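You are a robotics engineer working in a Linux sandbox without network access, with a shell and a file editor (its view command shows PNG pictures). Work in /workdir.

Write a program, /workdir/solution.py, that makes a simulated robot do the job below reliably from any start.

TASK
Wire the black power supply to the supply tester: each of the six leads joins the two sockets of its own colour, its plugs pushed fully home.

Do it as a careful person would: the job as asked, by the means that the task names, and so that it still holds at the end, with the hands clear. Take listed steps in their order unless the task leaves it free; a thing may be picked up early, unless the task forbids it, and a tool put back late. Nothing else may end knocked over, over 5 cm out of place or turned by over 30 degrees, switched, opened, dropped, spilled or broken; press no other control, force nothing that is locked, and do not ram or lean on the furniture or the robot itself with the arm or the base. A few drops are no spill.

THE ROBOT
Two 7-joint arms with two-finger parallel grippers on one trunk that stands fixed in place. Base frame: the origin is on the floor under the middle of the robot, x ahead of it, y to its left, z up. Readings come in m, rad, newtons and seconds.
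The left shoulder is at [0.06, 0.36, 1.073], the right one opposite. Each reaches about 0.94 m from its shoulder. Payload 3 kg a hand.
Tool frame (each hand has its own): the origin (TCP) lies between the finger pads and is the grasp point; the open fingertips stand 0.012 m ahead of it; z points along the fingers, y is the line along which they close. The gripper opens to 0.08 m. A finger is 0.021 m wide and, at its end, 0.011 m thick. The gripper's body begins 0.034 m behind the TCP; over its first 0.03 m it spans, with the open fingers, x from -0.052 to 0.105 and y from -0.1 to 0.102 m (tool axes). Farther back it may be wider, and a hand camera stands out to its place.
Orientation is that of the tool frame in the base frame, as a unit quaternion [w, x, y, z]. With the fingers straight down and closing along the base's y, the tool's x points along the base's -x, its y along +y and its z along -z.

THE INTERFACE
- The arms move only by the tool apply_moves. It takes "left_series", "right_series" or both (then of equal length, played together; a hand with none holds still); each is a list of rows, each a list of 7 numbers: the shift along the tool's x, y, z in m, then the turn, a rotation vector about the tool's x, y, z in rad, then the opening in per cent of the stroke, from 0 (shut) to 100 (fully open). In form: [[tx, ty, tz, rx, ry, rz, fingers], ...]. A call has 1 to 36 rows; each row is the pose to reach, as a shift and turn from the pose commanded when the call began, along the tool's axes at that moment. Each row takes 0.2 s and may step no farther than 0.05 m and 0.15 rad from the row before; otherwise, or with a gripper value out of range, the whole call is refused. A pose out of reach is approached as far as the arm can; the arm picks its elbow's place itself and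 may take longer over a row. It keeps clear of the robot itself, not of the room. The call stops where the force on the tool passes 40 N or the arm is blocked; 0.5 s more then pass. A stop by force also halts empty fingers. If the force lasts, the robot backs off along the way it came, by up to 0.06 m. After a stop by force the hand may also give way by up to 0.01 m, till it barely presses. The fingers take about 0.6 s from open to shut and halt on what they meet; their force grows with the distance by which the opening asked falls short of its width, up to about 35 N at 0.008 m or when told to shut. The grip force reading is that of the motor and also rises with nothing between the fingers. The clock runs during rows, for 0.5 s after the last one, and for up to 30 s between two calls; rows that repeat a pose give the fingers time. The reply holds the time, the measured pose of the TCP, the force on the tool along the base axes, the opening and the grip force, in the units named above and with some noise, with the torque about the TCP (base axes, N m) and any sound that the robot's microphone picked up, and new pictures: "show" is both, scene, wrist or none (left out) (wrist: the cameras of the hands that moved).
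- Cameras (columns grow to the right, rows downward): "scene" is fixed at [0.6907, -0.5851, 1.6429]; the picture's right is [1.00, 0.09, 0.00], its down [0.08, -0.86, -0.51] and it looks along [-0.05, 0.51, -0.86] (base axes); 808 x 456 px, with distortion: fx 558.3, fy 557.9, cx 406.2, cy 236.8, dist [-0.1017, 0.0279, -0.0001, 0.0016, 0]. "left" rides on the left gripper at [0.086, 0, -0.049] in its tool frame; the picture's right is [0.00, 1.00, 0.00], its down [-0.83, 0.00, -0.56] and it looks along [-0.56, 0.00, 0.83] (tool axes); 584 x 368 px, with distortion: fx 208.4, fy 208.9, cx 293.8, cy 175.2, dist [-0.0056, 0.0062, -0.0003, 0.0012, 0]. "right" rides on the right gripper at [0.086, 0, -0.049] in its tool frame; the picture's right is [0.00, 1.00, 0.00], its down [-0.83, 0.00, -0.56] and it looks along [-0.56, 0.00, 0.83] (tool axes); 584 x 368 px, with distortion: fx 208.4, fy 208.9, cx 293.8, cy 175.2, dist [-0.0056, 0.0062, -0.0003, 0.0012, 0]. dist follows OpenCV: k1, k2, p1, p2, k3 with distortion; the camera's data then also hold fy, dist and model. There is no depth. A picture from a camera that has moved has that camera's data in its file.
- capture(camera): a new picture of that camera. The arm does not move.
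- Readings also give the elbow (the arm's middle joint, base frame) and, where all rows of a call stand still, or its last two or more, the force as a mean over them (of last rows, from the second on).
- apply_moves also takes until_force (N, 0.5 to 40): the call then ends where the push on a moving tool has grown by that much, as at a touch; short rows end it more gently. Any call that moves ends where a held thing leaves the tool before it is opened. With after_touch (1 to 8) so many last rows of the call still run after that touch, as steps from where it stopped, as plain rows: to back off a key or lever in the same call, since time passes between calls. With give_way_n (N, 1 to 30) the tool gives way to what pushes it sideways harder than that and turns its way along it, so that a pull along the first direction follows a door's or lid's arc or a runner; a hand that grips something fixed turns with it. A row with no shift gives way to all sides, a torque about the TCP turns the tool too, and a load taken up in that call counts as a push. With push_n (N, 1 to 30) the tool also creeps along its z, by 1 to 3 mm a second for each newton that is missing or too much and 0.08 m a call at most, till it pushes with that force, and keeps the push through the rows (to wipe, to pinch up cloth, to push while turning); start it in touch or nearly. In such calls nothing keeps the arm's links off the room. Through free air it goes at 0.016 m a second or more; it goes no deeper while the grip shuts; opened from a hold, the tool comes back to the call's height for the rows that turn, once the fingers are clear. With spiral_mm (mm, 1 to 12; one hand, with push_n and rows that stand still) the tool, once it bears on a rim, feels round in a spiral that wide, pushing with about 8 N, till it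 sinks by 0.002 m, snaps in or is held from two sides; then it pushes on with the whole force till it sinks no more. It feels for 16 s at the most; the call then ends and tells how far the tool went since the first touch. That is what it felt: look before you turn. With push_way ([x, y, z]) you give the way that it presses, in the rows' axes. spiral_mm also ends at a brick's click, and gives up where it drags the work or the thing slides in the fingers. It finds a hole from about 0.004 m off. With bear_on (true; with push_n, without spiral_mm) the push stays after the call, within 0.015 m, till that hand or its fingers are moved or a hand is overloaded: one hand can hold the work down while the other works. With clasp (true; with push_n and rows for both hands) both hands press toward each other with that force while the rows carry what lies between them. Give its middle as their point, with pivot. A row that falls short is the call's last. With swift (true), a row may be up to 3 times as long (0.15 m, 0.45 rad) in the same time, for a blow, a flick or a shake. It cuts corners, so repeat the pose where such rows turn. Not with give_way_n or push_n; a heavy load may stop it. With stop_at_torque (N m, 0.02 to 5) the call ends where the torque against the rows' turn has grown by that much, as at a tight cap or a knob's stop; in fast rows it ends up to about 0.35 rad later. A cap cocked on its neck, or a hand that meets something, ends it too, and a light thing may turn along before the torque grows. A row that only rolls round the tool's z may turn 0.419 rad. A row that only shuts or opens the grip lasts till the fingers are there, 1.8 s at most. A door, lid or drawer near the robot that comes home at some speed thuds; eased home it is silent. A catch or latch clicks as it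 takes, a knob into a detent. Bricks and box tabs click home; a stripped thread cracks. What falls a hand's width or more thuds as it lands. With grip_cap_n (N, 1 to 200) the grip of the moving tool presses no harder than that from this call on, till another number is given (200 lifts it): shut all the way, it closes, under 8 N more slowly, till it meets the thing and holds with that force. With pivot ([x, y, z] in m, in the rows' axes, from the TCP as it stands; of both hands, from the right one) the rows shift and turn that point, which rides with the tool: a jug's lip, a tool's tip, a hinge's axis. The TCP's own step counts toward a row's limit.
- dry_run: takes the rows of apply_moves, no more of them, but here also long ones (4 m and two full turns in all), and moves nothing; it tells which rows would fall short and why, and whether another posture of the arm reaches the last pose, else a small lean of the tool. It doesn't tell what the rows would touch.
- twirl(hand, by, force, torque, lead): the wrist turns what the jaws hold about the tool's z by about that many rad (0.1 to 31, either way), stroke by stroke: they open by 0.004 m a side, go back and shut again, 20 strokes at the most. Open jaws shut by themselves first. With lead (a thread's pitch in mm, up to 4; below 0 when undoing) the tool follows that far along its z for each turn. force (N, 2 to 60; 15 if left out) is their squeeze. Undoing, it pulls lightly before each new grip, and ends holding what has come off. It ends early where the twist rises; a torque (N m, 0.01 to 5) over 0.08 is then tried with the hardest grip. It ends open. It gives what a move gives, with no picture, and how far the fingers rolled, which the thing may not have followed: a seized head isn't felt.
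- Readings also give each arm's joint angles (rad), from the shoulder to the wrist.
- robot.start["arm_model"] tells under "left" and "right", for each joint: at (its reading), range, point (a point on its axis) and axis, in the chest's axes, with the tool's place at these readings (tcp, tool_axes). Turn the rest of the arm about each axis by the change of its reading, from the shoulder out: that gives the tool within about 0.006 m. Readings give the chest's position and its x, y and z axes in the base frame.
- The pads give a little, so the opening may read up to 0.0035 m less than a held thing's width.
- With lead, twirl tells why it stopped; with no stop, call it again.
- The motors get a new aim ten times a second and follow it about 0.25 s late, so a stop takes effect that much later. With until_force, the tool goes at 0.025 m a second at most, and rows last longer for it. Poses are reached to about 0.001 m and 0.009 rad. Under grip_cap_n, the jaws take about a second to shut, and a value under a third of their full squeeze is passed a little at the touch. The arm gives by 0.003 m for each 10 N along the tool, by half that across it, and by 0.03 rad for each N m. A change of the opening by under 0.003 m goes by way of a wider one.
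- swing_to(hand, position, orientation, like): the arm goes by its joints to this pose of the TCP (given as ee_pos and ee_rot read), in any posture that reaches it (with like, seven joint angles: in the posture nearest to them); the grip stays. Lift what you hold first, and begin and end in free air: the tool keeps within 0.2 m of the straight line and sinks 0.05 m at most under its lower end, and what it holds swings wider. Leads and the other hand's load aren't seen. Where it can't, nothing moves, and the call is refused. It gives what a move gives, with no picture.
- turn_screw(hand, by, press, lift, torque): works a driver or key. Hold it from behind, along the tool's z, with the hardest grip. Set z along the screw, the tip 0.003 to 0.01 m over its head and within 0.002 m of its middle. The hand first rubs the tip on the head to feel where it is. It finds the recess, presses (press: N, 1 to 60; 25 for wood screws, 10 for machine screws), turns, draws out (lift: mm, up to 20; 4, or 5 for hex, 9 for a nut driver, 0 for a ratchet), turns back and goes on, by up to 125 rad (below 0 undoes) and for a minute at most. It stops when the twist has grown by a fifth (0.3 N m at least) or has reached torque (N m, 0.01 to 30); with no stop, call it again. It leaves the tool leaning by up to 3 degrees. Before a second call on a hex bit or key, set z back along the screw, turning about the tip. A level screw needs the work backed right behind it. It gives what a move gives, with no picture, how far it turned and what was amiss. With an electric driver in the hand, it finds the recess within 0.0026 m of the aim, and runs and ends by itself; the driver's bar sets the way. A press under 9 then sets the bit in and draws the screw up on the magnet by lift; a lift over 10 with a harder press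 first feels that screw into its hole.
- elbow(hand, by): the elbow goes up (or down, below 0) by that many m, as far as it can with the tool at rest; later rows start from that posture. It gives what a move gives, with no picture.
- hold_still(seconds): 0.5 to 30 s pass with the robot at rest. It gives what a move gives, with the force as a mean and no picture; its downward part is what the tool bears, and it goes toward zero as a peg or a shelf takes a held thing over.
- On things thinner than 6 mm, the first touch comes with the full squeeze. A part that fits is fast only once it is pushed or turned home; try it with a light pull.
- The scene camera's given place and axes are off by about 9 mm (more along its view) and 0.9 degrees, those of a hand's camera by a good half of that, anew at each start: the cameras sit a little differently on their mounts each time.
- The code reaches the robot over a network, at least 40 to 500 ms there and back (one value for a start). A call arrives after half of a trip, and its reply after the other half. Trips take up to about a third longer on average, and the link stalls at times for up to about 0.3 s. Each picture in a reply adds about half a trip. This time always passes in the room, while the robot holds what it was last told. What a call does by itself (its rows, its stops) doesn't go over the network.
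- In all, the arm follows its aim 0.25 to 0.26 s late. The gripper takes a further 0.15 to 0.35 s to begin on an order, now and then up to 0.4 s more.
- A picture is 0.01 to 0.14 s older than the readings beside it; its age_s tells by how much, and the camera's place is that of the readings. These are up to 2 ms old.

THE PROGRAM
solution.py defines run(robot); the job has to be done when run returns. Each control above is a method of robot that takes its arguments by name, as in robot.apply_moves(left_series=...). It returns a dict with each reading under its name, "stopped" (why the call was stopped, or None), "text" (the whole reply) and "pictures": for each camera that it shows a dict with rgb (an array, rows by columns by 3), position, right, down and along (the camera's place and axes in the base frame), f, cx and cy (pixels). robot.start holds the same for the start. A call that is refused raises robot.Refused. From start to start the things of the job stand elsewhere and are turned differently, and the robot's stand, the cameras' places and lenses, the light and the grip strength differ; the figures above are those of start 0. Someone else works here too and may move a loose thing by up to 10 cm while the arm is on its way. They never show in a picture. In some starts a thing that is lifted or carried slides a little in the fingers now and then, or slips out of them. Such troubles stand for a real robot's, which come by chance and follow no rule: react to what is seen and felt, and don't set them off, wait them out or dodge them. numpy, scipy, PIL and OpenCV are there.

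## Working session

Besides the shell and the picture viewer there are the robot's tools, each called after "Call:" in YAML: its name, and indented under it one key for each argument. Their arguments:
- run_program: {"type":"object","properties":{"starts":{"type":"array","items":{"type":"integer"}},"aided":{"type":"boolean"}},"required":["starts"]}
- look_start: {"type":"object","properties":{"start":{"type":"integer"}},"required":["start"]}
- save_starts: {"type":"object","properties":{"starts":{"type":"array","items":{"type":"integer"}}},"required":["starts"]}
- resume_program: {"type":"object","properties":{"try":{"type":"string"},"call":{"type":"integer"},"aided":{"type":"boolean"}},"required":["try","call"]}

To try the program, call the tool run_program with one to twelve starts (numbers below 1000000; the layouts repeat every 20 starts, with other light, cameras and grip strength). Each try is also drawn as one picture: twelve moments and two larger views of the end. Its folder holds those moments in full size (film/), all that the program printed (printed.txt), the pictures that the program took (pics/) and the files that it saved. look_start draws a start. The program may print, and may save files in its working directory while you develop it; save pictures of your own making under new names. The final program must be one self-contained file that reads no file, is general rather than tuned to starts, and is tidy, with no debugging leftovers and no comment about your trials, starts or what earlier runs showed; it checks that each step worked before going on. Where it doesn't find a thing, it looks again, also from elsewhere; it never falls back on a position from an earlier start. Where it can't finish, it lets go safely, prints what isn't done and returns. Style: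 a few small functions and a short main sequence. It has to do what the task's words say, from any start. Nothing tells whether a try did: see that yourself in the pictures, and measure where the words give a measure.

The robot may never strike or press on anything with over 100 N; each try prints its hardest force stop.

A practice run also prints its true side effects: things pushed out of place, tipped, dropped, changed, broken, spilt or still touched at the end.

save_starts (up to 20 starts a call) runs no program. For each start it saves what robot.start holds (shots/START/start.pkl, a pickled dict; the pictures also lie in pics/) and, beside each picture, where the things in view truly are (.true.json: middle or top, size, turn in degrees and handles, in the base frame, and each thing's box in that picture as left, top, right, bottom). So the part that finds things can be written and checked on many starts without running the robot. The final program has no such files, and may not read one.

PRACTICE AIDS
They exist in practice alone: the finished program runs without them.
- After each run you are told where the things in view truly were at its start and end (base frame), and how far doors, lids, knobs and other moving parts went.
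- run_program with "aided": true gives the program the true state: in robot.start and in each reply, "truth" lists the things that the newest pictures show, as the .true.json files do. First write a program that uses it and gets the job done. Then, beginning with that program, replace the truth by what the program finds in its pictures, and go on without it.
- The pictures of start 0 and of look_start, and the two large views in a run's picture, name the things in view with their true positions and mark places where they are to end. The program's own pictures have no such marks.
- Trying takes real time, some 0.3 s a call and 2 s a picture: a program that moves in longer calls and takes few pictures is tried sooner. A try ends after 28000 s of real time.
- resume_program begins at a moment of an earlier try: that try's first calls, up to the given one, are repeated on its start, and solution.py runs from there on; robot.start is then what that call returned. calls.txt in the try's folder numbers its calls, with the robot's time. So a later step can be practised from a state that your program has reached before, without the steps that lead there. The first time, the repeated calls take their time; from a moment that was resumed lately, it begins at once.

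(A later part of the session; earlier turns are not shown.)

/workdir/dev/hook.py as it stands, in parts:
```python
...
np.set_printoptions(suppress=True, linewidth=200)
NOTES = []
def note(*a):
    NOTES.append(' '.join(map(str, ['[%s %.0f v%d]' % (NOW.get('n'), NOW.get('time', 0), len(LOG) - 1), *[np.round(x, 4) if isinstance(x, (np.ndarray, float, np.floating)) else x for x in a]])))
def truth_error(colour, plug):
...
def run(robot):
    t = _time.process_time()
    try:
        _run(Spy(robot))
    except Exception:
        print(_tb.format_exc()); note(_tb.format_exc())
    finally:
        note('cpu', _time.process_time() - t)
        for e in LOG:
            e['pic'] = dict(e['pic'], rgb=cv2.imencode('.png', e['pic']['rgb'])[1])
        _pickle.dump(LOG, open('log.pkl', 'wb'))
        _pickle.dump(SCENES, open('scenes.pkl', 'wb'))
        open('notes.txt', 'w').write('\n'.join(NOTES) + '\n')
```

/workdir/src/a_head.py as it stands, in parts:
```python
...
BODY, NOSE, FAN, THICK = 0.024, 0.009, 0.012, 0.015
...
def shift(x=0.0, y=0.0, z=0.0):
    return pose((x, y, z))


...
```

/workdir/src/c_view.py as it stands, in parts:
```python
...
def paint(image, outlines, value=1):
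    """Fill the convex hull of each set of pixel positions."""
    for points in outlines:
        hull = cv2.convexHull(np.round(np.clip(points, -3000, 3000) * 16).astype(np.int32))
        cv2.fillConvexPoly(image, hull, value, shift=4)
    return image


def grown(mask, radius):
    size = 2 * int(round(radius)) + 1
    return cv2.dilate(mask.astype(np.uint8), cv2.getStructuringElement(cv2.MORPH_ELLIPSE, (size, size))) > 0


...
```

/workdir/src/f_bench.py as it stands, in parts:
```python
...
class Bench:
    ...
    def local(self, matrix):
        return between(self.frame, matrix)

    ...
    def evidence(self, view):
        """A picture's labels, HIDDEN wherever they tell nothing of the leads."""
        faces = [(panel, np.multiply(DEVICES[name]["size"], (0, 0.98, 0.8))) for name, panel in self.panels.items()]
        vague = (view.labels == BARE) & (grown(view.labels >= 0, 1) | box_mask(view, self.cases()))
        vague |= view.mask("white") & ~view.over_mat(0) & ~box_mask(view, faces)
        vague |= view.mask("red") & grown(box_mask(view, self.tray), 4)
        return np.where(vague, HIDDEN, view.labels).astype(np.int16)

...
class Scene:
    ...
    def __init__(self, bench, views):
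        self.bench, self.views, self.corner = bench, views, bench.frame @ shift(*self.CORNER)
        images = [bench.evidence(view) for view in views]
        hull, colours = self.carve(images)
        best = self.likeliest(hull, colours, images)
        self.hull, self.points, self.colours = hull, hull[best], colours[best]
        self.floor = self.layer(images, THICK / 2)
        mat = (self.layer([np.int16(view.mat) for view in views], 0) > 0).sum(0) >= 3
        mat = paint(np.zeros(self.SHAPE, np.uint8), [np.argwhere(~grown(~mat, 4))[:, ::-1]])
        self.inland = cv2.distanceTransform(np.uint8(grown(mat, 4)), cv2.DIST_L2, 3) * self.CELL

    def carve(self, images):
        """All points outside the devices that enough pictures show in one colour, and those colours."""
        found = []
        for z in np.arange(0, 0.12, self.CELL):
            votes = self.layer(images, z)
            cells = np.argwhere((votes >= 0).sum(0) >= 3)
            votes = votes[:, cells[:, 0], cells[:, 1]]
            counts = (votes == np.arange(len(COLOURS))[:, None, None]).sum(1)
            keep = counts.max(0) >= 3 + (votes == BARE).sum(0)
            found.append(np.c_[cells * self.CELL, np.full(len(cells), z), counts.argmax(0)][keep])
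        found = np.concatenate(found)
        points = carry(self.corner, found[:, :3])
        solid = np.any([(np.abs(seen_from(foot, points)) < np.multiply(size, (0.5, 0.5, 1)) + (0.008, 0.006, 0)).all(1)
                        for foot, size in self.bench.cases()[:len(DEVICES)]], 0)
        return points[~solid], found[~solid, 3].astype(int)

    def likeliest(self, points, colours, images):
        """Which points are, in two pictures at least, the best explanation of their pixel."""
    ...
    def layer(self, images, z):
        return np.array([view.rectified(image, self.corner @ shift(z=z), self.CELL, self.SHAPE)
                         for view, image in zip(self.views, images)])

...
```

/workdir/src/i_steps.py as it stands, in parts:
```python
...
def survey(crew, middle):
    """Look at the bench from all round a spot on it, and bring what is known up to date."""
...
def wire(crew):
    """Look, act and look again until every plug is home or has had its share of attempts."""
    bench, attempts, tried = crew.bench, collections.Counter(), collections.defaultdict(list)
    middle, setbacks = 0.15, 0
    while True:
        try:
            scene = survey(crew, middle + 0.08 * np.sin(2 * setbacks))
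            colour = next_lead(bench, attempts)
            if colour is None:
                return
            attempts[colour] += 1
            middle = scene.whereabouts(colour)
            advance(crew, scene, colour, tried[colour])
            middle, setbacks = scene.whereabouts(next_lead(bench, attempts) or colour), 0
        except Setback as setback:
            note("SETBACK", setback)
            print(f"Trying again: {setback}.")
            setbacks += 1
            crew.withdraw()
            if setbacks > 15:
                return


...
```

View /workdir/v/a.png

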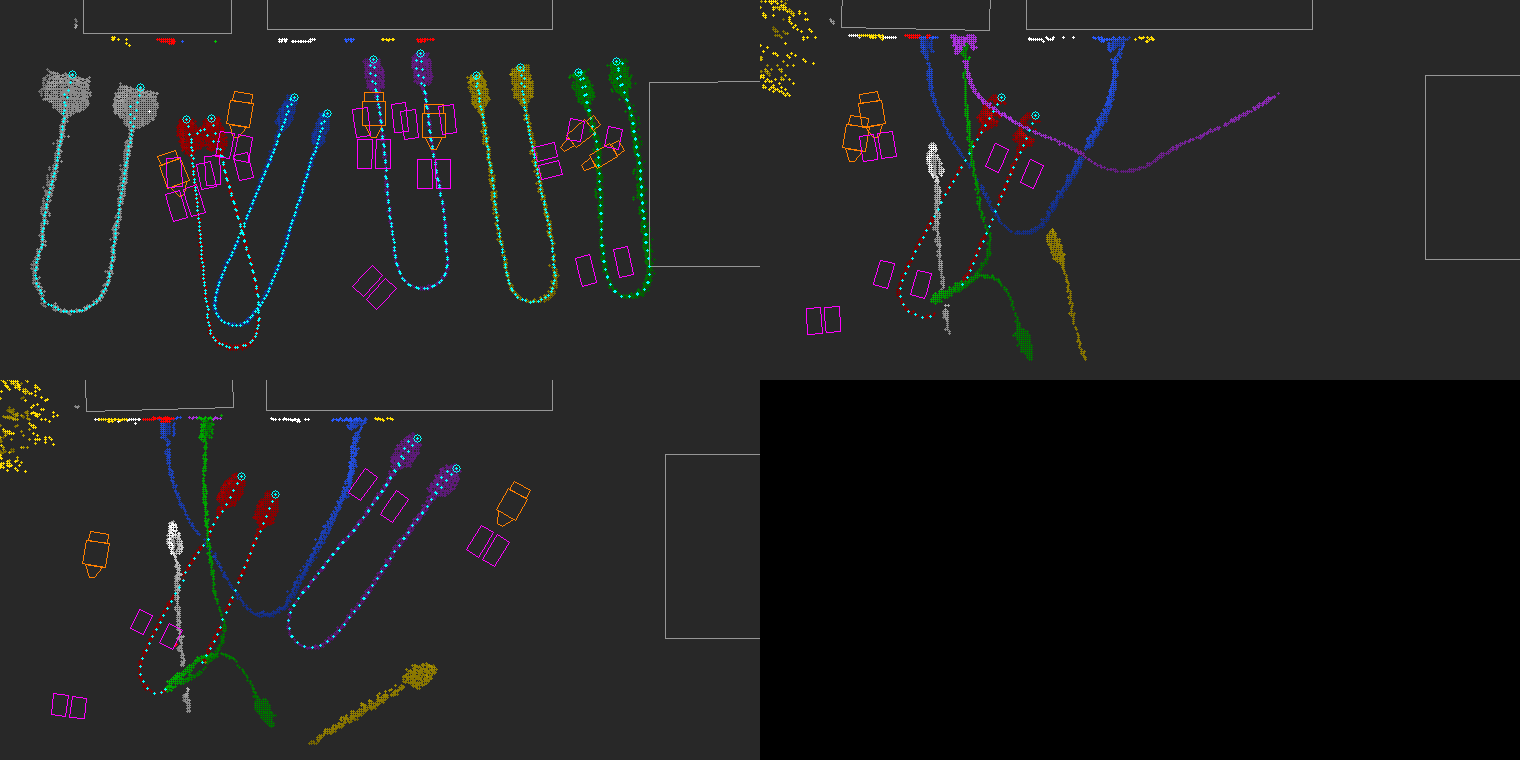

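```bash
cd /workdir; python3 - <<'EOF'
p='src/f_bench.py'; s=open(p).read()
a=s.index("        images = [bench.evidence(view) for view in views]\n        hull"); b=s.index("    def carve(")
s=s[:a]+'''        mat = (self.layer([np.int16(view.mat) for view in views], 0) > 0).sum(0) >= 3
        mat = grown(paint(np.zeros(self.SHAPE, np.uint8), [np.argwhere(~grown(~mat, 4))[:, ::-1]]), 4)
        self.inland = cv2.distanceTransform(np.uint8(mat), cv2.DIST_L2, 3) * self.CELL
        self.left_edge = np.flatnonzero(mat.any(0)).max() + 8
        images = [bench.evidence(view) for view in views]
        self.floor = self.layer(images, THICK / 2)[..., :self.left_edge]
        self.hull, colours = self.carve(images)
        best = self.likeliest(self.hull, colours, images)
        self.points, self.colours = self.hull[best], colours[best]

'''+s[b:]
s=s.replace("            votes = self.layer(images, z)\n","            votes = self.layer(images, z)[..., :self.left_edge]\n")
open(p,'w').write(s)
p='src/i_steps.py'; s=open(p).read()
s=s.replace("survey(crew, middle + 0.08 * np.sin(2 * setbacks))","survey(crew, 0.6 * middle + 0.08 * np.sin(2 * setbacks))").replace("middle, setbacks = 0.15, 0","middle, setbacks = bench.local(bench.panels.get(\"supply\", bench.frame @ shift(y=0.25)))[1, 3], 0")
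open(p,'w').write(s)
EOF
cd dev; python3 t19.py 009_start2 39 purple; cd ..; dev/mk; (top -b -d 120 -n 12 > /tmp/top.log 2>&1 &)
```

```text
purple supply .............................. ([27, 27, 27], np.float64(-0.015)) [] (np.False_, 9, np.float64(0.02)) 1.5
purple tester .............................. ([4, 4, 4], np.float64(0.004)) [(30, 0.037)] None 0.0
```

Call:
run_program:
  starts: [0,2,5,9]
  aided: true

```text
start 0: the program ran to its end; ended at 513 s after 215 calls; force stops 0; side effects: none; picture: runs/010_start0/film.png
truly, at the start (base frame, m): white lead middle [0.411, 0.011, 0.744]; white plug middle [0.492, 0.112, 0.747], turned -54.0 degrees; white plug middle [0.533, 0.056, 0.747], turned -54.0 degrees; red lead middle [0.492, -0.114, 0.745]; red plug middle [0.549, -0.003, 0.747], turned -36.0 degrees; red plug middle [0.57, -0.021, 0.748], turned -29.0 degrees; blue lead middle [0.533, -0.125, 0.745]; blue plug middle [0.636, -0.053, 0.747], turned -64.0 degrees; blue plug middle [0.648, -0.089, 0.747], turned -61.0 degrees; purple lead middle [0.671, -0.201, 0.743]; purple plug middle [0.725, -0.088, 0.747], turned -36.0 degrees; purple plug middle [0.763, -0.116, 0.747], turned -36.0 degrees; yellow lead middle [0.739, -0.285, 0.743]; yellow plug middle [0.789, -0.171, 0.747], turned -34.0 degrees; yellow plug middle [0.826, -0.195, 0.747], turned -34.0 degrees; green lead middle [0.817, -0.351, 0.743]
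truly, at the end (base frame, m): white lead middle [0.379, 0.039, 0.763]; white plug middle [0.565, 0.13, 0.767], turned -50.0 degrees; white plug middle [0.303, -0.097, 0.682], turned -148.0 degrees; red lead middle [0.489, -0.112, 0.745]; red plug middle [0.558, -0.013, 0.747], turned -45.0 degrees; red plug middle [0.579, -0.025, 0.748], turned -45.0 degrees; blue lead middle [0.531, -0.119, 0.745]; blue plug middle [0.636, -0.053, 0.747], turned -65.0 degrees; blue plug middle [0.651, -0.087, 0.747], turned -67.0 degrees; purple lead middle [0.671, -0.201, 0.743]; purple plug middle [0.725, -0.088, 0.747], turned -36.0 degrees; purple plug middle [0.763, -0.116, 0.747], turned -36.0 degrees; yellow lead middle [0.739, -0.285, 0.743]; yellow plug middle [0.789, -0.171, 0.747], turned -34.0 degrees; yellow plug middle [0.826, -0.195, 0.747], turned -34.0 degrees; green lead middle [0.817, -0.351, 0.743]
Trying again: the fingers came down on something.
Trying again: the fingers came down on something.
Trying again: the white lead offers no hold.
Trying again: the white lead offers no hold.
Trying again: the white lead offers no hold.
Trying again: the white lead offers no hold.
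Traceback (most recent call last):
  File "solution.py", line 1350, in wire
    advance(crew, scene, colour, tried[colour])
    ~~~~~~~^^^^^^^^^^^^^^^^^^^^^^^^^^^^^^^^^^^^
  File "solution.py", line 1331, in advance
    raise Setback(f"the {colour} lead offers no hold")
<run_path>.Setback: the white lead offers no hold

During handling of the above exception, another exception occurred:

Traceback (most recent call last):
  File "solution.py", line 1413, in run
    _run(Spy(robot))
    ~~~~^^^^^^^^^^^^
  File "solution.py", line 1363, in run
    wire(crew)
    ~~~~^^^^^^
  File "solution.py", line 1356, in wire
    crew.withdraw()
    ~~~~~~~~~~~~~^^
  File "solution.py", line 939, in withdraw
    self.active.move(raised(self.active.aim, self.bench.height + SAFE))
    ~~~~~~~~~~~~~~~~^^^^^^^^^^^^^^^^^^^^^^^^^^^^^^^^^^^^^^^^^^^^^^^^^^^
  File "solution.py", line 209, in move
    self.reply = self.robot.apply_moves(**self.rows(part), **options)
                 ~~~~~~~~~~~~~~~~~~~~~~^^^^^^^^^^^^^^^^^^^^^^^^^^^^^^
  File "solution.py", line 1395, in call
    if NOW['time'] > LIMIT_T or sum('SETBACK' in l for l in NOTES) > LIMIT_S: raise RuntimeError('dev limit')
                                                                              ^^^^^^^^^^^^^^^^^^^^^^^^^^^^^^^
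RuntimeError: dev limit

start 2: the program ran to its end; ended at 1293 s after 637 calls; force stops 0; side effects: none; picture: runs/010_start2/film.png
truly, at the start (base frame, m): white lead middle [0.428, -0.096, 0.744]; white plug middle [0.483, 0.021, 0.747], turned -41.0 degrees; white plug middle [0.536, -0.024, 0.747], turned -41.0 degrees; red lead middle [0.49, -0.178, 0.743]; red plug middle [0.57, -0.077, 0.747], turned -45.0 degrees; red plug middle [0.594, -0.116, 0.747], turned -50.0 degrees; blue lead middle [0.557, -0.24, 0.743]; blue plug middle [0.642, -0.153, 0.747], turned -55.0 degrees; blue plug middle [0.67, -0.183, 0.747], turned -55.0 degrees; purple lead middle [0.667, -0.266, 0.743]; purple plug middle [0.745, -0.169, 0.747], turned -50.0 degrees; purple plug middle [0.776, -0.205, 0.747], turned -50.0 degrees; yellow lead middle [0.679, -0.35, 0.743]; yellow plug middle [0.779, -0.271, 0.747], turned -58.0 degrees; yellow plug middle [0.782, -0.295, 0.747], turned -47.0 degrees; green lead middle [0.807, -0.36, 0.743]
truly, at the end (base frame, m): white lead middle [0.564, -0.113, 0.753]; white plug middle [0.637, -0.097, 0.747], turned -117.0 degrees; white plug middle [0.692, -0.067, 0.776], turned -48.0 degrees; red lead middle [0.481, -0.17, 0.743]; red plug middle [0.597, -0.126, 0.747], turned -75.0 degrees; red plug middle [0.601, -0.15, 0.747], turned -74.0 degrees; blue lead middle [0.605, -0.214, 0.754]; blue plug middle [0.468, -0.128, 0.748], turned 35.0 degrees; blue plug middle [0.734, -0.107, 0.776], turned -45.0 degrees; purple lead middle [0.667, -0.266, 0.743]; purple plug middle [0.745, -0.169, 0.747], turned -50.0 degrees; purple plug middle [0.776, -0.205, 0.747], turned -50.0 degrees; yellow lead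 middle [0.679, -0.35, 0.743]; yellow plug middle [0.779, -0.271, 0.747], turned -58.0 degrees; yellow plug middle [0.782, -0.295, 0.747], turned -47.0 degrees; green lead middle [0.807, -0.36, 0.743]
Trying again: the right arm was stopped: stopped in row 1 (right hand): the force on the tool changed by as much as was asked; the commanded pose now lies on the row's line, as far along as the tool got.
Trying again: the fingers came down on something.
Trying again: the fingers came down on something.
Trying again: the fingers came down on something.
Trying again: the fingers came down on something.
Trying again: the fingers came down on something.
Traceback (most recent call last):
  File "solution.py", line 1350, in wire
    advance(crew, scene, colour, tried[colour])
    ~~~~~~~^^^^^^^^^^^^^^^^^^^^^^^^^^^^^^^^^^^^
  File "solution.py", line 1330, in advance
    if not any(haul(crew, scene, end, False, tried) for end in ends):
           ~~~^^^^^^^^^^^^^^^^^^^^^^^^^^^^^^^^^^^^^^^^^^^^^^^^^^^^^^
  File "solution.py", line 1330, in <genexpr>
    if not any(haul(crew, scene, end, False, tried) for end in ends):
               ~~~~^^^^^^^^^^^^^^^^^^^^^^^^^^^^^^^^
  File "solution.py", line 1211, in haul
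    width = pinch(arm, tool, opening)
  File "solution.py", line 1167, in pinch
    raise Setback("the fingers came down on something")
<run_path>.Setback: the fingers came down on something

During handling of the above exception, another exception occurred:

Traceback (most recent call last):
  File "solution.py", line 1413, in run
    _run(Spy(robot))
    ~~~~^^^^^^^^^^^^
  File "solution.py", line 1363, in run
    wire(crew)
    ~~~~^^^^^^
  File "solution.py", line 1356, in wire
    crew.withdraw()
    ~~~~~~~~~~~~~^^
  File "solution.py", line 939, in withdraw
    self.active.move(raised(self.active.aim, self.bench.height + SAFE))
    ~~~~~~~~~~~~~~~~^^^^^^^^^^^^^^^^^^^^^^^^^^^^^^^^^^^^^^^^^^^^^^^^^^^
  File "solution.py", line 209, in move
    self.reply = self.robot.apply_moves(**self.rows(part), **options)
                 ~~~~~~~~~~~~~~~~~~~~~~^^^^^^^^^^^^^^^^^^^^^^^^^^^^^^
  File "solution.py", line 1395, in call
    if NOW['time'] > LIMIT_T or sum('SETBACK' in l for l in NOTES) > LIMIT_S: raise RuntimeError('dev limit')
                                                                              ^^^^^^^^^^^^^^^^^^^^^^^^^^^^^^^
RuntimeError: dev limit

start 5: the program ran to its end; ended at 967 s after 441 calls; force stops 0; side effects: none; picture: runs/010_start5/film.png
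truly, at the start (base frame, m): white lead middle [0.365, -0.036, 0.744]; white plug middle [0.451, 0.062, 0.747], turned -57.0 degrees; white plug middle [0.489, 0.004, 0.747], turned -57.0 degrees; red lead middle [0.408, -0.164, 0.743]; red plug middle [0.5, -0.079, 0.747], turned -58.0 degrees; red plug middle [0.525, -0.119, 0.747], turned -58.0 degrees; blue lead middle [0.527, -0.223, 0.743]; blue plug middle [0.59, -0.117, 0.747], turned -40.0 degrees; blue plug middle [0.621, -0.142, 0.747], turned -40.0 degrees; purple lead middle [0.591, -0.288, 0.745]; purple plug middle [0.648, -0.173, 0.747], turned -36.0 degrees; purple plug middle [0.681, -0.207, 0.747], turned -36.0 degrees; yellow lead middle [0.61, -0.353, 0.745]; yellow plug middle [0.7, -0.273, 0.748], turned -59.0 degrees; yellow plug middle [0.726, -0.301, 0.747], turned -57.0 degrees; green lead middle [0.685, -0.466, 0.743]
truly, at the end (base frame, m): white lead middle [0.467, -0.084, 0.756]; white plug middle [0.494, 0.062, 0.766], turned -44.0 degrees; white plug middle [0.616, -0.066, 0.774], turned -52.0 degrees; red lead middle [0.406, -0.161, 0.743]; red plug middle [0.5, -0.079, 0.747], turned -58.0 degrees; red plug middle [0.517, -0.106, 0.747], turned -55.0 degrees; blue lead middle [0.502, -0.108, 0.759]; blue plug middle [0.534, 0.022, 0.766], turned -45.0 degrees; blue plug middle [0.655, -0.109, 0.776], turned -50.0 degrees; purple lead middle [0.519, -0.186, 0.745]; purple plug middle [0.642, -0.168, 0.747], turned -91.0 degrees; purple plug middle [0.642, -0.198, 0.748], turned -90.0 degrees; yellow lead middle [0.476, -0.109, 0.763]; yellow plug middle [0.492, 0.065, 0.805], turned -45.0 degrees; yellow plug middle [0.625, -0.225, 0.748], turned -115.0 degrees; green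 lead middle [0.572, -0.172, 0.762]
Trying again: the fingers came down on something.
Trying again: the fingers came down on something.
Trying again: the yellow lead offers no hold.
Trying again: the fingers came down on something.
Trying again: the fingers came down on something.
Trying again: the fingers came down on something.
Traceback (most recent call last):
  File "solution.py", line 1350, in wire
    advance(crew, scene, colour, tried[colour])
    ~~~~~~~^^^^^^^^^^^^^^^^^^^^^^^^^^^^^^^^^^^^
  File "solution.py", line 1330, in advance
    if not any(haul(crew, scene, end, False, tried) for end in ends):
           ~~~^^^^^^^^^^^^^^^^^^^^^^^^^^^^^^^^^^^^^^^^^^^^^^^^^^^^^^
  File "solution.py", line 1330, in <genexpr>
    if not any(haul(crew, scene, end, False, tried) for end in ends):
               ~~~~^^^^^^^^^^^^^^^^^^^^^^^^^^^^^^^^
  File "solution.py", line 1211, in haul
    width = pinch(arm, tool, opening)
  File "solution.py", line 1167, in pinch
    raise Setback("the fingers came down on something")
<run_path>.Setback: the fingers came down on something

During handling of the above exception, another exception occurred:

Traceback (most recent call last):
  File "solution.py", line 1413, in run
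    _run(Spy(robot))
    ~~~~^^^^^^^^^^^^
  File "solution.py", line 1363, in run
    wire(crew)
    ~~~~^^^^^^
  File "solution.py", line 1356, in wire
    crew.withdraw()
    ~~~~~~~~~~~~~^^
  File "solution.py", line 939, in withdraw
    self.active.move(raised(self.active.aim, self.bench.height + SAFE))
    ~~~~~~~~~~~~~~~~^^^^^^^^^^^^^^^^^^^^^^^^^^^^^^^^^^^^^^^^^^^^^^^^^^^
  File "solution.py", line 209, in move
    self.reply = self.robot.apply_moves(**self.rows(part), **options)
                 ~~~~~~~~~~~~~~~~~~~~~~^^^^^^^^^^^^^^^^^^^^^^^^^^^^^^
  File "solution.py", line 1395, in call
    if NOW['time'] > LIMIT_T or sum('SETBACK' in l for l in NOTES) > LIMIT_S: raise RuntimeError('dev limit')
                                                                              ^^^^^^^^^^^^^^^^^^^^^^^^^^^^^^^
RuntimeError: dev limit

start 9: the program ran to its end; ended at 1901 s after 906 calls; force stops 1, the hardest at 40 N; side effects: none; picture: runs/010_start9/film.png
truly, at the start (base frame, m): white lead middle [0.429, -0.012, 0.744]; white plug middle [0.48, 0.106, 0.747], turned -39.0 degrees; white plug middle [0.534, 0.063, 0.747], turned -39.0 degrees; red lead middle [0.483, -0.129, 0.743]; red plug middle [0.544, -0.02, 0.747], turned -40.0 degrees; red plug middle [0.58, -0.05, 0.747], turned -40.0 degrees; blue lead middle [0.572, -0.181, 0.743]; blue plug middle [0.624, -0.069, 0.747], turned -34.0 degrees; blue plug middle [0.657, -0.091, 0.747], turned -34.0 degrees; purple lead middle [0.646, -0.195, 0.743]; purple plug middle [0.715, -0.091, 0.747], turned -44.0 degrees; purple plug middle [0.749, -0.124, 0.747], turned -44.0 degrees; yellow lead middle [0.71, -0.244, 0.743]; yellow plug middle [0.795, -0.153, 0.747], turned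 -53.0 degrees; yellow plug middle [0.821, -0.188, 0.747], turned -53.0 degrees; green lead middle [0.701, -0.347, 0.743]
truly, at the end (base frame, m): white lead middle [0.539, -0.01, 0.755]; white plug middle [0.564, 0.133, 0.766], turned -43.0 degrees; white plug middle [0.695, -0.002, 0.775], turned -50.0 degrees; red lead middle [0.626, -0.068, 0.799]; red plug middle [0.596, 0.102, 0.806], turned -43.0 degrees; red plug middle [0.795, -0.103, 0.776], turned -46.0 degrees; blue lead middle [0.602, -0.046, 0.776]; blue plug middle [0.604, 0.093, 0.766], turned -43.0 degrees; blue plug middle [0.737, -0.042, 0.776], turned -46.0 degrees; purple lead middle [0.681, -0.106, 0.774]; purple plug middle [0.63, 0.068, 0.806], turned -44.0 degrees; purple plug middle [0.854, -0.163, 0.776], turned -46.0 degrees; yellow lead middle [0.597, -0.035, 0.773]; yellow plug middle [0.562, 0.136, 0.806], turned -44.0 degrees; yellow plug middle [0.766, -0.072, 0.776], turned -47.0 degrees; green lead middle [0.658, -0.102, 0.757]
Trying again: the left arm was stopped: stopped in row 1 (left hand): the force on the tool changed by as much as was asked; the commanded pose now lies on the row's line, as far along as the tool got.
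Trying again: the right arm was stopped: stopped in row 1 (right hand): the force on the tool changed by as much as was asked; the commanded pose now lies on the row's line, as far along as the tool got.
Trying again: the fingers came down on something.
Trying again: the fingers came down on something.
Traceback (most recent call last):
  File "solution.py", line 1413, in run
    _run(Spy(robot))
    ~~~~^^^^^^^^^^^^
  File "solution.py", line 1363, in run
    wire(crew)
    ~~~~^^^^^^
  File "solution.py", line 1344, in wire
    scene = survey(crew, 0.6 * middle + 0.08 * np.sin(2 * setbacks))
  File "solution.py", line 1147, in survey
    views = [arm.look(goal) for goal in poses]
             ~~~~~~~~^^^^^^
  File "solution.py", line 246, in look
    self.go(self.aim, show="wrist")
    ~~~~~~~^^^^^^^^^^^^^^^^^^^^^^^^
  File "solution.py", line 217, in go
    if not self.move(*goals, **options):
           ~~~~~~~~~^^^^^^^^^^^^^^^^^^^
  File "solution.py", line 209, in move
    self.reply = self.robot.apply_moves(**self.rows(part), **options)
                 ~~~~~~~~~~~~~~~~~~~~~~^^^^^^^^^^^^^^^^^^^^^^^^^^^^^^
  File "solution.py", line 1395, in call
    if NOW['time'] > LIMIT_T or sum('SETBACK' in l for l in NOTES) > LIMIT_S: raise RuntimeError('dev limit')
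                                                                              ^^^^^^^^^^^^^^^^^^^^^^^^^^^^^^^
RuntimeError: dev limit
```

```bash
cd /workdir; grep -A4 "PID USER" /tmp/top.log | sed -n 8,12p | cut -c1-90; python3 - <<'EOF'
p='dev/hook.py'; s=open(p).read()
s=s.replace("print(_tb.format_exc()); note(_tb.format_exc())","note('CRASH', _tb.format_exc()[-600:] if 'dev limit' not in _tb.format_exc() else 'limit')").replace("NOTES = []\n","NOTES = []\nprint = lambda *a: None\n")
open(p,'w').write(s)
EOF
cat > dev/s <<'EOF'
#!/bin/bash
grep "SCENE\|HAUL\|PICK\|pushed\|SETBACK\|GONE\|pop\|thud\|cpu\|DONE\|CRASH\|hauled False" /workdir/runs/$1/notes.txt | awk '/SCENE/{s=$5; next}{$1="";$2=""; print "s" s, $0}' | sed -E 's/  */ /g; s/([0-9]\.[0-9]{3})[0-9]/\1/g; s/0\./\./g; s/(pushed [A-Za-z]* \[ ?[^ ]* [^ ]* [^ ]*) .*/\1/; s/the (left|right) arm was stopped: stopped in/stop/' | cut -c1-${2:-125} | awk '/pushed True/{printf " OK%s", substr($0,index($0,"True")+4); next}{printf "\n%s",$0}'; echo
EOF
chmod +x dev/s; for r in 0 2 5 9; do echo "== $r"; dev/s 010_start$r; done
```

```text
 3629 agent     20   0  537308 148224  59836 S  16.7   3.6   0:20.06 python3.13
 3603 agent     20   0  537904 148980  60004 S  14.1   3.6   0:16.89 python3.13
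 3623 agent     20   0  538112 148996  59864 S  13.5   3.6   0:16.27 python3.13
 3625 agent     20   0  509944 118344  57720 S  11.6   2.9   0:13.96 python3.13
--
== 0

s0 v12] PICK white tester [-.066 .271 -.174] 30 .059
s0 v13] SETBACK the fingers came down on something
s1 v23] PICK white supply [-.053 .338 -.195] 30 .059 OK [ .011 .002 .000
s2 v30] HAUL white tester False 18 [-.139 .243 .012 -.158] to [-.156 .264 -.524] pull .005 lift .02
s2 v31] SETBACK the fingers came down on something
s3 v36] HAUL white tester False 11 [-.083 .237 .014 .317] to [-.24 .06 -1.047] pull .032 lift .04
s3 v37] apply_moves thud None []
s4 v42] HAUL white tester False 18 [-.237 .222 .013 -1.496] to [-.192 .264 -.873] pull .005 lift .02
s5 v48] SETBACK the white lead offers no hold
s6 v53] SETBACK the white lead offers no hold
s7 v58] SETBACK the white lead offers no hold
s8 v63] SETBACK the white lead offers no hold
s8 > LIMIT_T or sum('SETBACK' in l for l in NOTES) > LIMIT_S: raise RuntimeError('dev limit')
s8 v63] cpu 72.602
== 2

s0 v12] PICK white tester [-.080 .255 .078] 30 .059
s0 v14] pushed False [-.006 -.000 .000 OK [-.000 -.000 .000
s1 v25] PICK white supply [-.055 .254 .454] 35 .059
s1 v27] pushed False [.015 .001 .000
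s1 v27] SETBACK stop row 1 (right hand): the force on the tool changed by as much as was asked; the commanded pose now lies o
s2 v32] HAUL white supply False 7 [-.089 .284 .028 .25 ] to [-.096 .312 .349] pull .005 lift .02
s2 v33] apply_moves thud None []
s3 v38] HAUL white supply False 14 [-.124 .24 .014 .464] to [-.12 .276 -.698] pull .005 lift .02
s4 v44] HAUL white supply False 14 [-.125 .218 .012 -.618] to [-.156 .264 -.873] pull .005 lift .02
s4 v45] apply_moves thud None []
s5 v50] HAUL white supply False 11 [-.112 .189 .012 -.636] to [-.084 .216 -.349] pull .005 lift .02
s6 v56] HAUL white supply False 9 [-.124 .203 .013 -.694] to [-.132 .312 .524] pull .005 lift .02
s7 v62] HAUL white supply False 14 [-.144 .222 .013 -.543] to [-.156 .228 -.698] pull .005 lift .02
s7 v63] apply_moves thud None []
s8 v68] HAUL white supply False 8 [-.104 .174 .014 -.744] to [-.168 .312 .698] pull .005 lift .02
s9 v74] HAUL white supply False 14 [-.139 .206 .012 -.597] to [-.192 .276 -. ] pull .005 lift .02
s10 v80] HAUL white supply False 12 [-.123 .182 .012 -1.025] to [-.096 .312 .698] pull .005 lift .02
s10 v81] apply_moves thud None []
s11 v86] HAUL white supply False 18 [-.172 .223 .012 .546] to [-.084 .216 -.349] pull .005 lift .02
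s12 v92] PICK blue tester [-.099 .044 -.193] 30 .03
s12 v93] SETBACK the fingers came down on something
s13 v98] HAUL blue supply False 8 [-.151 .09 .011 -.161] to [-.084 .264 .175] pull .005 lift .06
s13 v99] SETBACK the fingers came down on something
s14 v104] HAUL blue supply False 8 [-.151 .09 .011 -.17 ] to [-.108 .288 .524] pull .005 lift .04
s14 v105] SETBACK the fingers came down on something
s15 v110] HAUL blue supply False 28 [-.307 .113 .012 .515] to [-.132 .048 -.698] pull .005 lift .02
s16 v116] PICK blue tester [-.129 .055 -.467 ] 30 .026
s16 v117] SETBACK the fingers came down on something
s17 v122] HAUL blue supply False 28 [-.298 .191 .012 .506] to [-.192 .06 -1.047] pull .005 lift .02
s18 v128] HAUL blue supply False 28 [-.298 .249 .012 -.038] to [-.24 .072 -1.396] pull .005 lift .02
s19 v134] HAUL blue supply False 18 [-.229 .222 .012 1.656] to [-.192 .264 -.698] pull .005 lift .02
s20 v140] HAUL blue tester False 8 [-.28 .212 .014 1.922] to [-.216 .096 -.524] pull .005 lift .02
s21 v146] PICK blue tester [-.220 .103 -.656] 30 .03 OK [-.001 -.001 .000
s22 v153] HAUL blue supply False 14 [-.227 .139 .012 1.475] to [-.24 .132 1.047] pull .005 lift .02
s22 v154] SETBACK the fingers came down on something
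s22 > LIMIT_T or sum('SETBACK' in l for l in NOTES) > LIMIT_S: raise RuntimeError('dev limit')
s22 v154] cpu 158.905
== 5

s0 v12] PICK white tester [-.051 .248 -.142] 30 .059 OK [-.000 -.000 .000
s1 v19] PICK white supply [-.07 .270 .606] 30 .059 OK [-.000 .000 .000
s2 v29] PICK blue tester [-.048 .054 .147] 40 .03 OK [-.000 -.000 .000
s3 v36] HAUL blue supply False 14 [-.115 .097 .012 .124] to [-.156 .096 . ] pull .005 lift .02
s3 v37] SETBACK the fingers came down on something
s4 v42] HAUL blue supply False 10 [-.088 .098 .014 -.341] to [-.072 .24 .349] pull .056 lift .04
s4 v43] SETBACK the fingers came down on something
s5 v48] HAUL blue supply False 22 [-.177 .087 .014 .222] to [-.132 .072 .698] pull .005 lift .02
s6 v54] PICK blue supply [-.130 .117 1.106] 30 .03 OK [-. -.001 -.000
s7 v61] HAUL green supply False 7 [-.143 -.195 .011 .163] to [-.12 -.18 -.524] pull .005 lift .02
s8 v67] PICK green supply [-.102 -.159 .002] 30 .03 OK [-.001 -.001 .000
s9 v74] HAUL green tester False 7 [-.156 -.087 .016 -1.542] to [-.156 -.168 -1.047] pull .005 lift .02
s10 v80] PICK green tester [-.174 -.125 -1.536] 35 .026 OK [-.002 -.000 .000
s11 v87] PICK yellow supply [-.072 -.095 -.378] 30 .026 OK [-.001 -.001 -.001
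s12 v94] SETBACK the yellow lead offers no hold
s13 v99] HAUL yellow tester False 16 [-.153 .083 .011 -1.064] to [-.216 .024 -1.047] pull .005 lift .04
s13 v100] SETBACK the fingers came down on something
s14 v105] HAUL yellow tester False 14 [-.146 .071 .012 1.58 ] to [-.168 -.036 -1.047] pull .005 lift .02
s14 v106] SETBACK the fingers came down on something
s15 v111] HAUL yellow tester False 16 [-.152 .082 .012 -1.108] to [-.204 -.012 -1.222] pull .005 lift .02
s15 v112] SETBACK the fingers came down on something
s15 > LIMIT_T or sum('SETBACK' in l for l in NOTES) > LIMIT_S: raise RuntimeError('dev limit')
s15 v112] cpu 124.752
== 9

s0 v12] PICK white tester [-.071 .274 .130] 30 .059 OK [-.000 -.000 .000
s1 v19] PICK white supply [-.093 .280 .716] 30 .059
s1 v21] pushed False [-.001 -.000 .000
s1 v21] SETBACK stop row 1 (left hand): the force on the tool changed by as much as was asked; the commanded pose now lies on
s2 v26] HAUL white supply False 14 [-.111 .281 .028 .418] to [-.12 .3 -.349] pull .005 lift .02
s2 v27] hauled False [-.4 -.2 -1.3] .005
s3 v32] HAUL white supply False 16 [-.128 .272 .02 .476] to [-.156 .288 .175] pull .005 lift .02
s3 v33] hauled False [-.1 -.2 -1.1] .005
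s4 v43] HAUL white supply False 7 [-.089 .283 .028 .387] to [-.096 .312 .349] pull .005 lift .02
s4 v44] hauled False [-1.1 -2. .2] .006
s5 v49] HAUL white supply False 18 [-.149 .254 .013 .575] to [-.18 .312 .698] pull .005 lift .02
s6 v55] PICK white supply [-.172 .286 1.090] 30 .059
s6 v57] pushed False [ .024 .000 .001
s6 v57] SETBACK stop row 1 (right hand): the force on the tool changed by as much as was asked; the commanded pose now lies o
s7 v62] HAUL white supply False 18 [-.167 .253 .02 .565] to [-.132 .312 .349] pull .005 lift .02
s8 v68] PICK white supply [-.104 .254 .511] 30 .059
s8 v70] pushed False [ .015 .000 .000 OK [ .007 -.000 .000
s9 v76] PICK blue tester [-.091 .078 .182] 30 .03 OK [-.001 -.001 .000
s10 v83] HAUL blue supply False 14 [-.132 .107 .012 .487] to [-.144 .096 .175] pull .005 lift .02
s11 v89] HAUL blue supply False 7 [-.194 .112 .013 .832] to [-.24 .288 .873] pull .005 lift .04
s12 v95] PICK blue supply [-.281 .292 1.787] 30 .03 OK [ .001 -.001 .000
s13 v102] PICK green supply [-.116 -.168 -.401] 30 .03 OK [-.001 -.001 .000
s14 v109] PICK green tester [-.17 -.114 -1.525] 30 .03 OK [-.001 -.001 -.004
s15 v116] HAUL yellow supply False 11 [-.11 -.055 .012 -.148] to [-.096 -.18 -.698] pull .064 lift .02
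s16 v122] HAUL yellow supply False 7 [-.13 -.148 .011 -.743] to [-.072 -.12 -. ] pull .005 lift .02
s16 v123] SETBACK the fingers came down on something
s17 v128] HAUL yellow supply False 9 [-.141 -.138 .012 -.7 ] to [-.072 -.156 -.524] pull .005 lift .02
s18 v134] HAUL yellow supply False 7 [-.112 -.132 .012 -.52 ] to [-.096 -.096 -.175] pull .005 lift .02
s19 v140] PICK yellow supply [-.093 -.092 -.153] 30 .034 OK [-.001 -.001 .000
s20 v147] PICK yellow tester [-.173 -.024 -1.571] 30 .034 OK [-.001 -.001 .000
s21 v154] HAUL purple supply True 26 [-.25 .047 .014 .299] to [-.204 -.012 1.222] pull .005 lift .02
s22 v160] PICK purple supply [-.182 -.013 1.033] 30 .037 OK [ .002 -.000 -.000
s23 v167] HAUL purple tester False 22 [-.183 .105 .012 -.931] to [-.156 -.048 -1.047] pull .005 lift .02
s24 v173] PICK purple tester [-.179 .002 -1.443] 30 .037 OK [-.002 -.001 .000
s25 v180] HAUL red tester True 26 [-.315 .14 .014 -.157] to [-.24 .096 1.396] pull .005 lift .02
s26 v186] PICK red supply [-.186 .118 1.133] 35 .037 OK [ .000 -.001 .000
s27 v193] HAUL red tester False 18 [-.22 .239 .014 1.876] to [-.24 .18 -1.222] pull .005 lift .02
s27 v194] SETBACK the fingers came down on something
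s28 v199] HAUL red tester False 20 [-.223 .256 .012 -1.225] to [-.24 .132 -1.396] pull .005 lift .02
s29 v205] PICK red tester [-.297 .185 -2.224] 30 .037 OK [ .000 -.001 .000
s29 > LIMIT_T or sum('SETBACK' in l for l in NOTES) > LIMIT_S: raise RuntimeError('dev limit')
s29 v207] cpu 196.248
```

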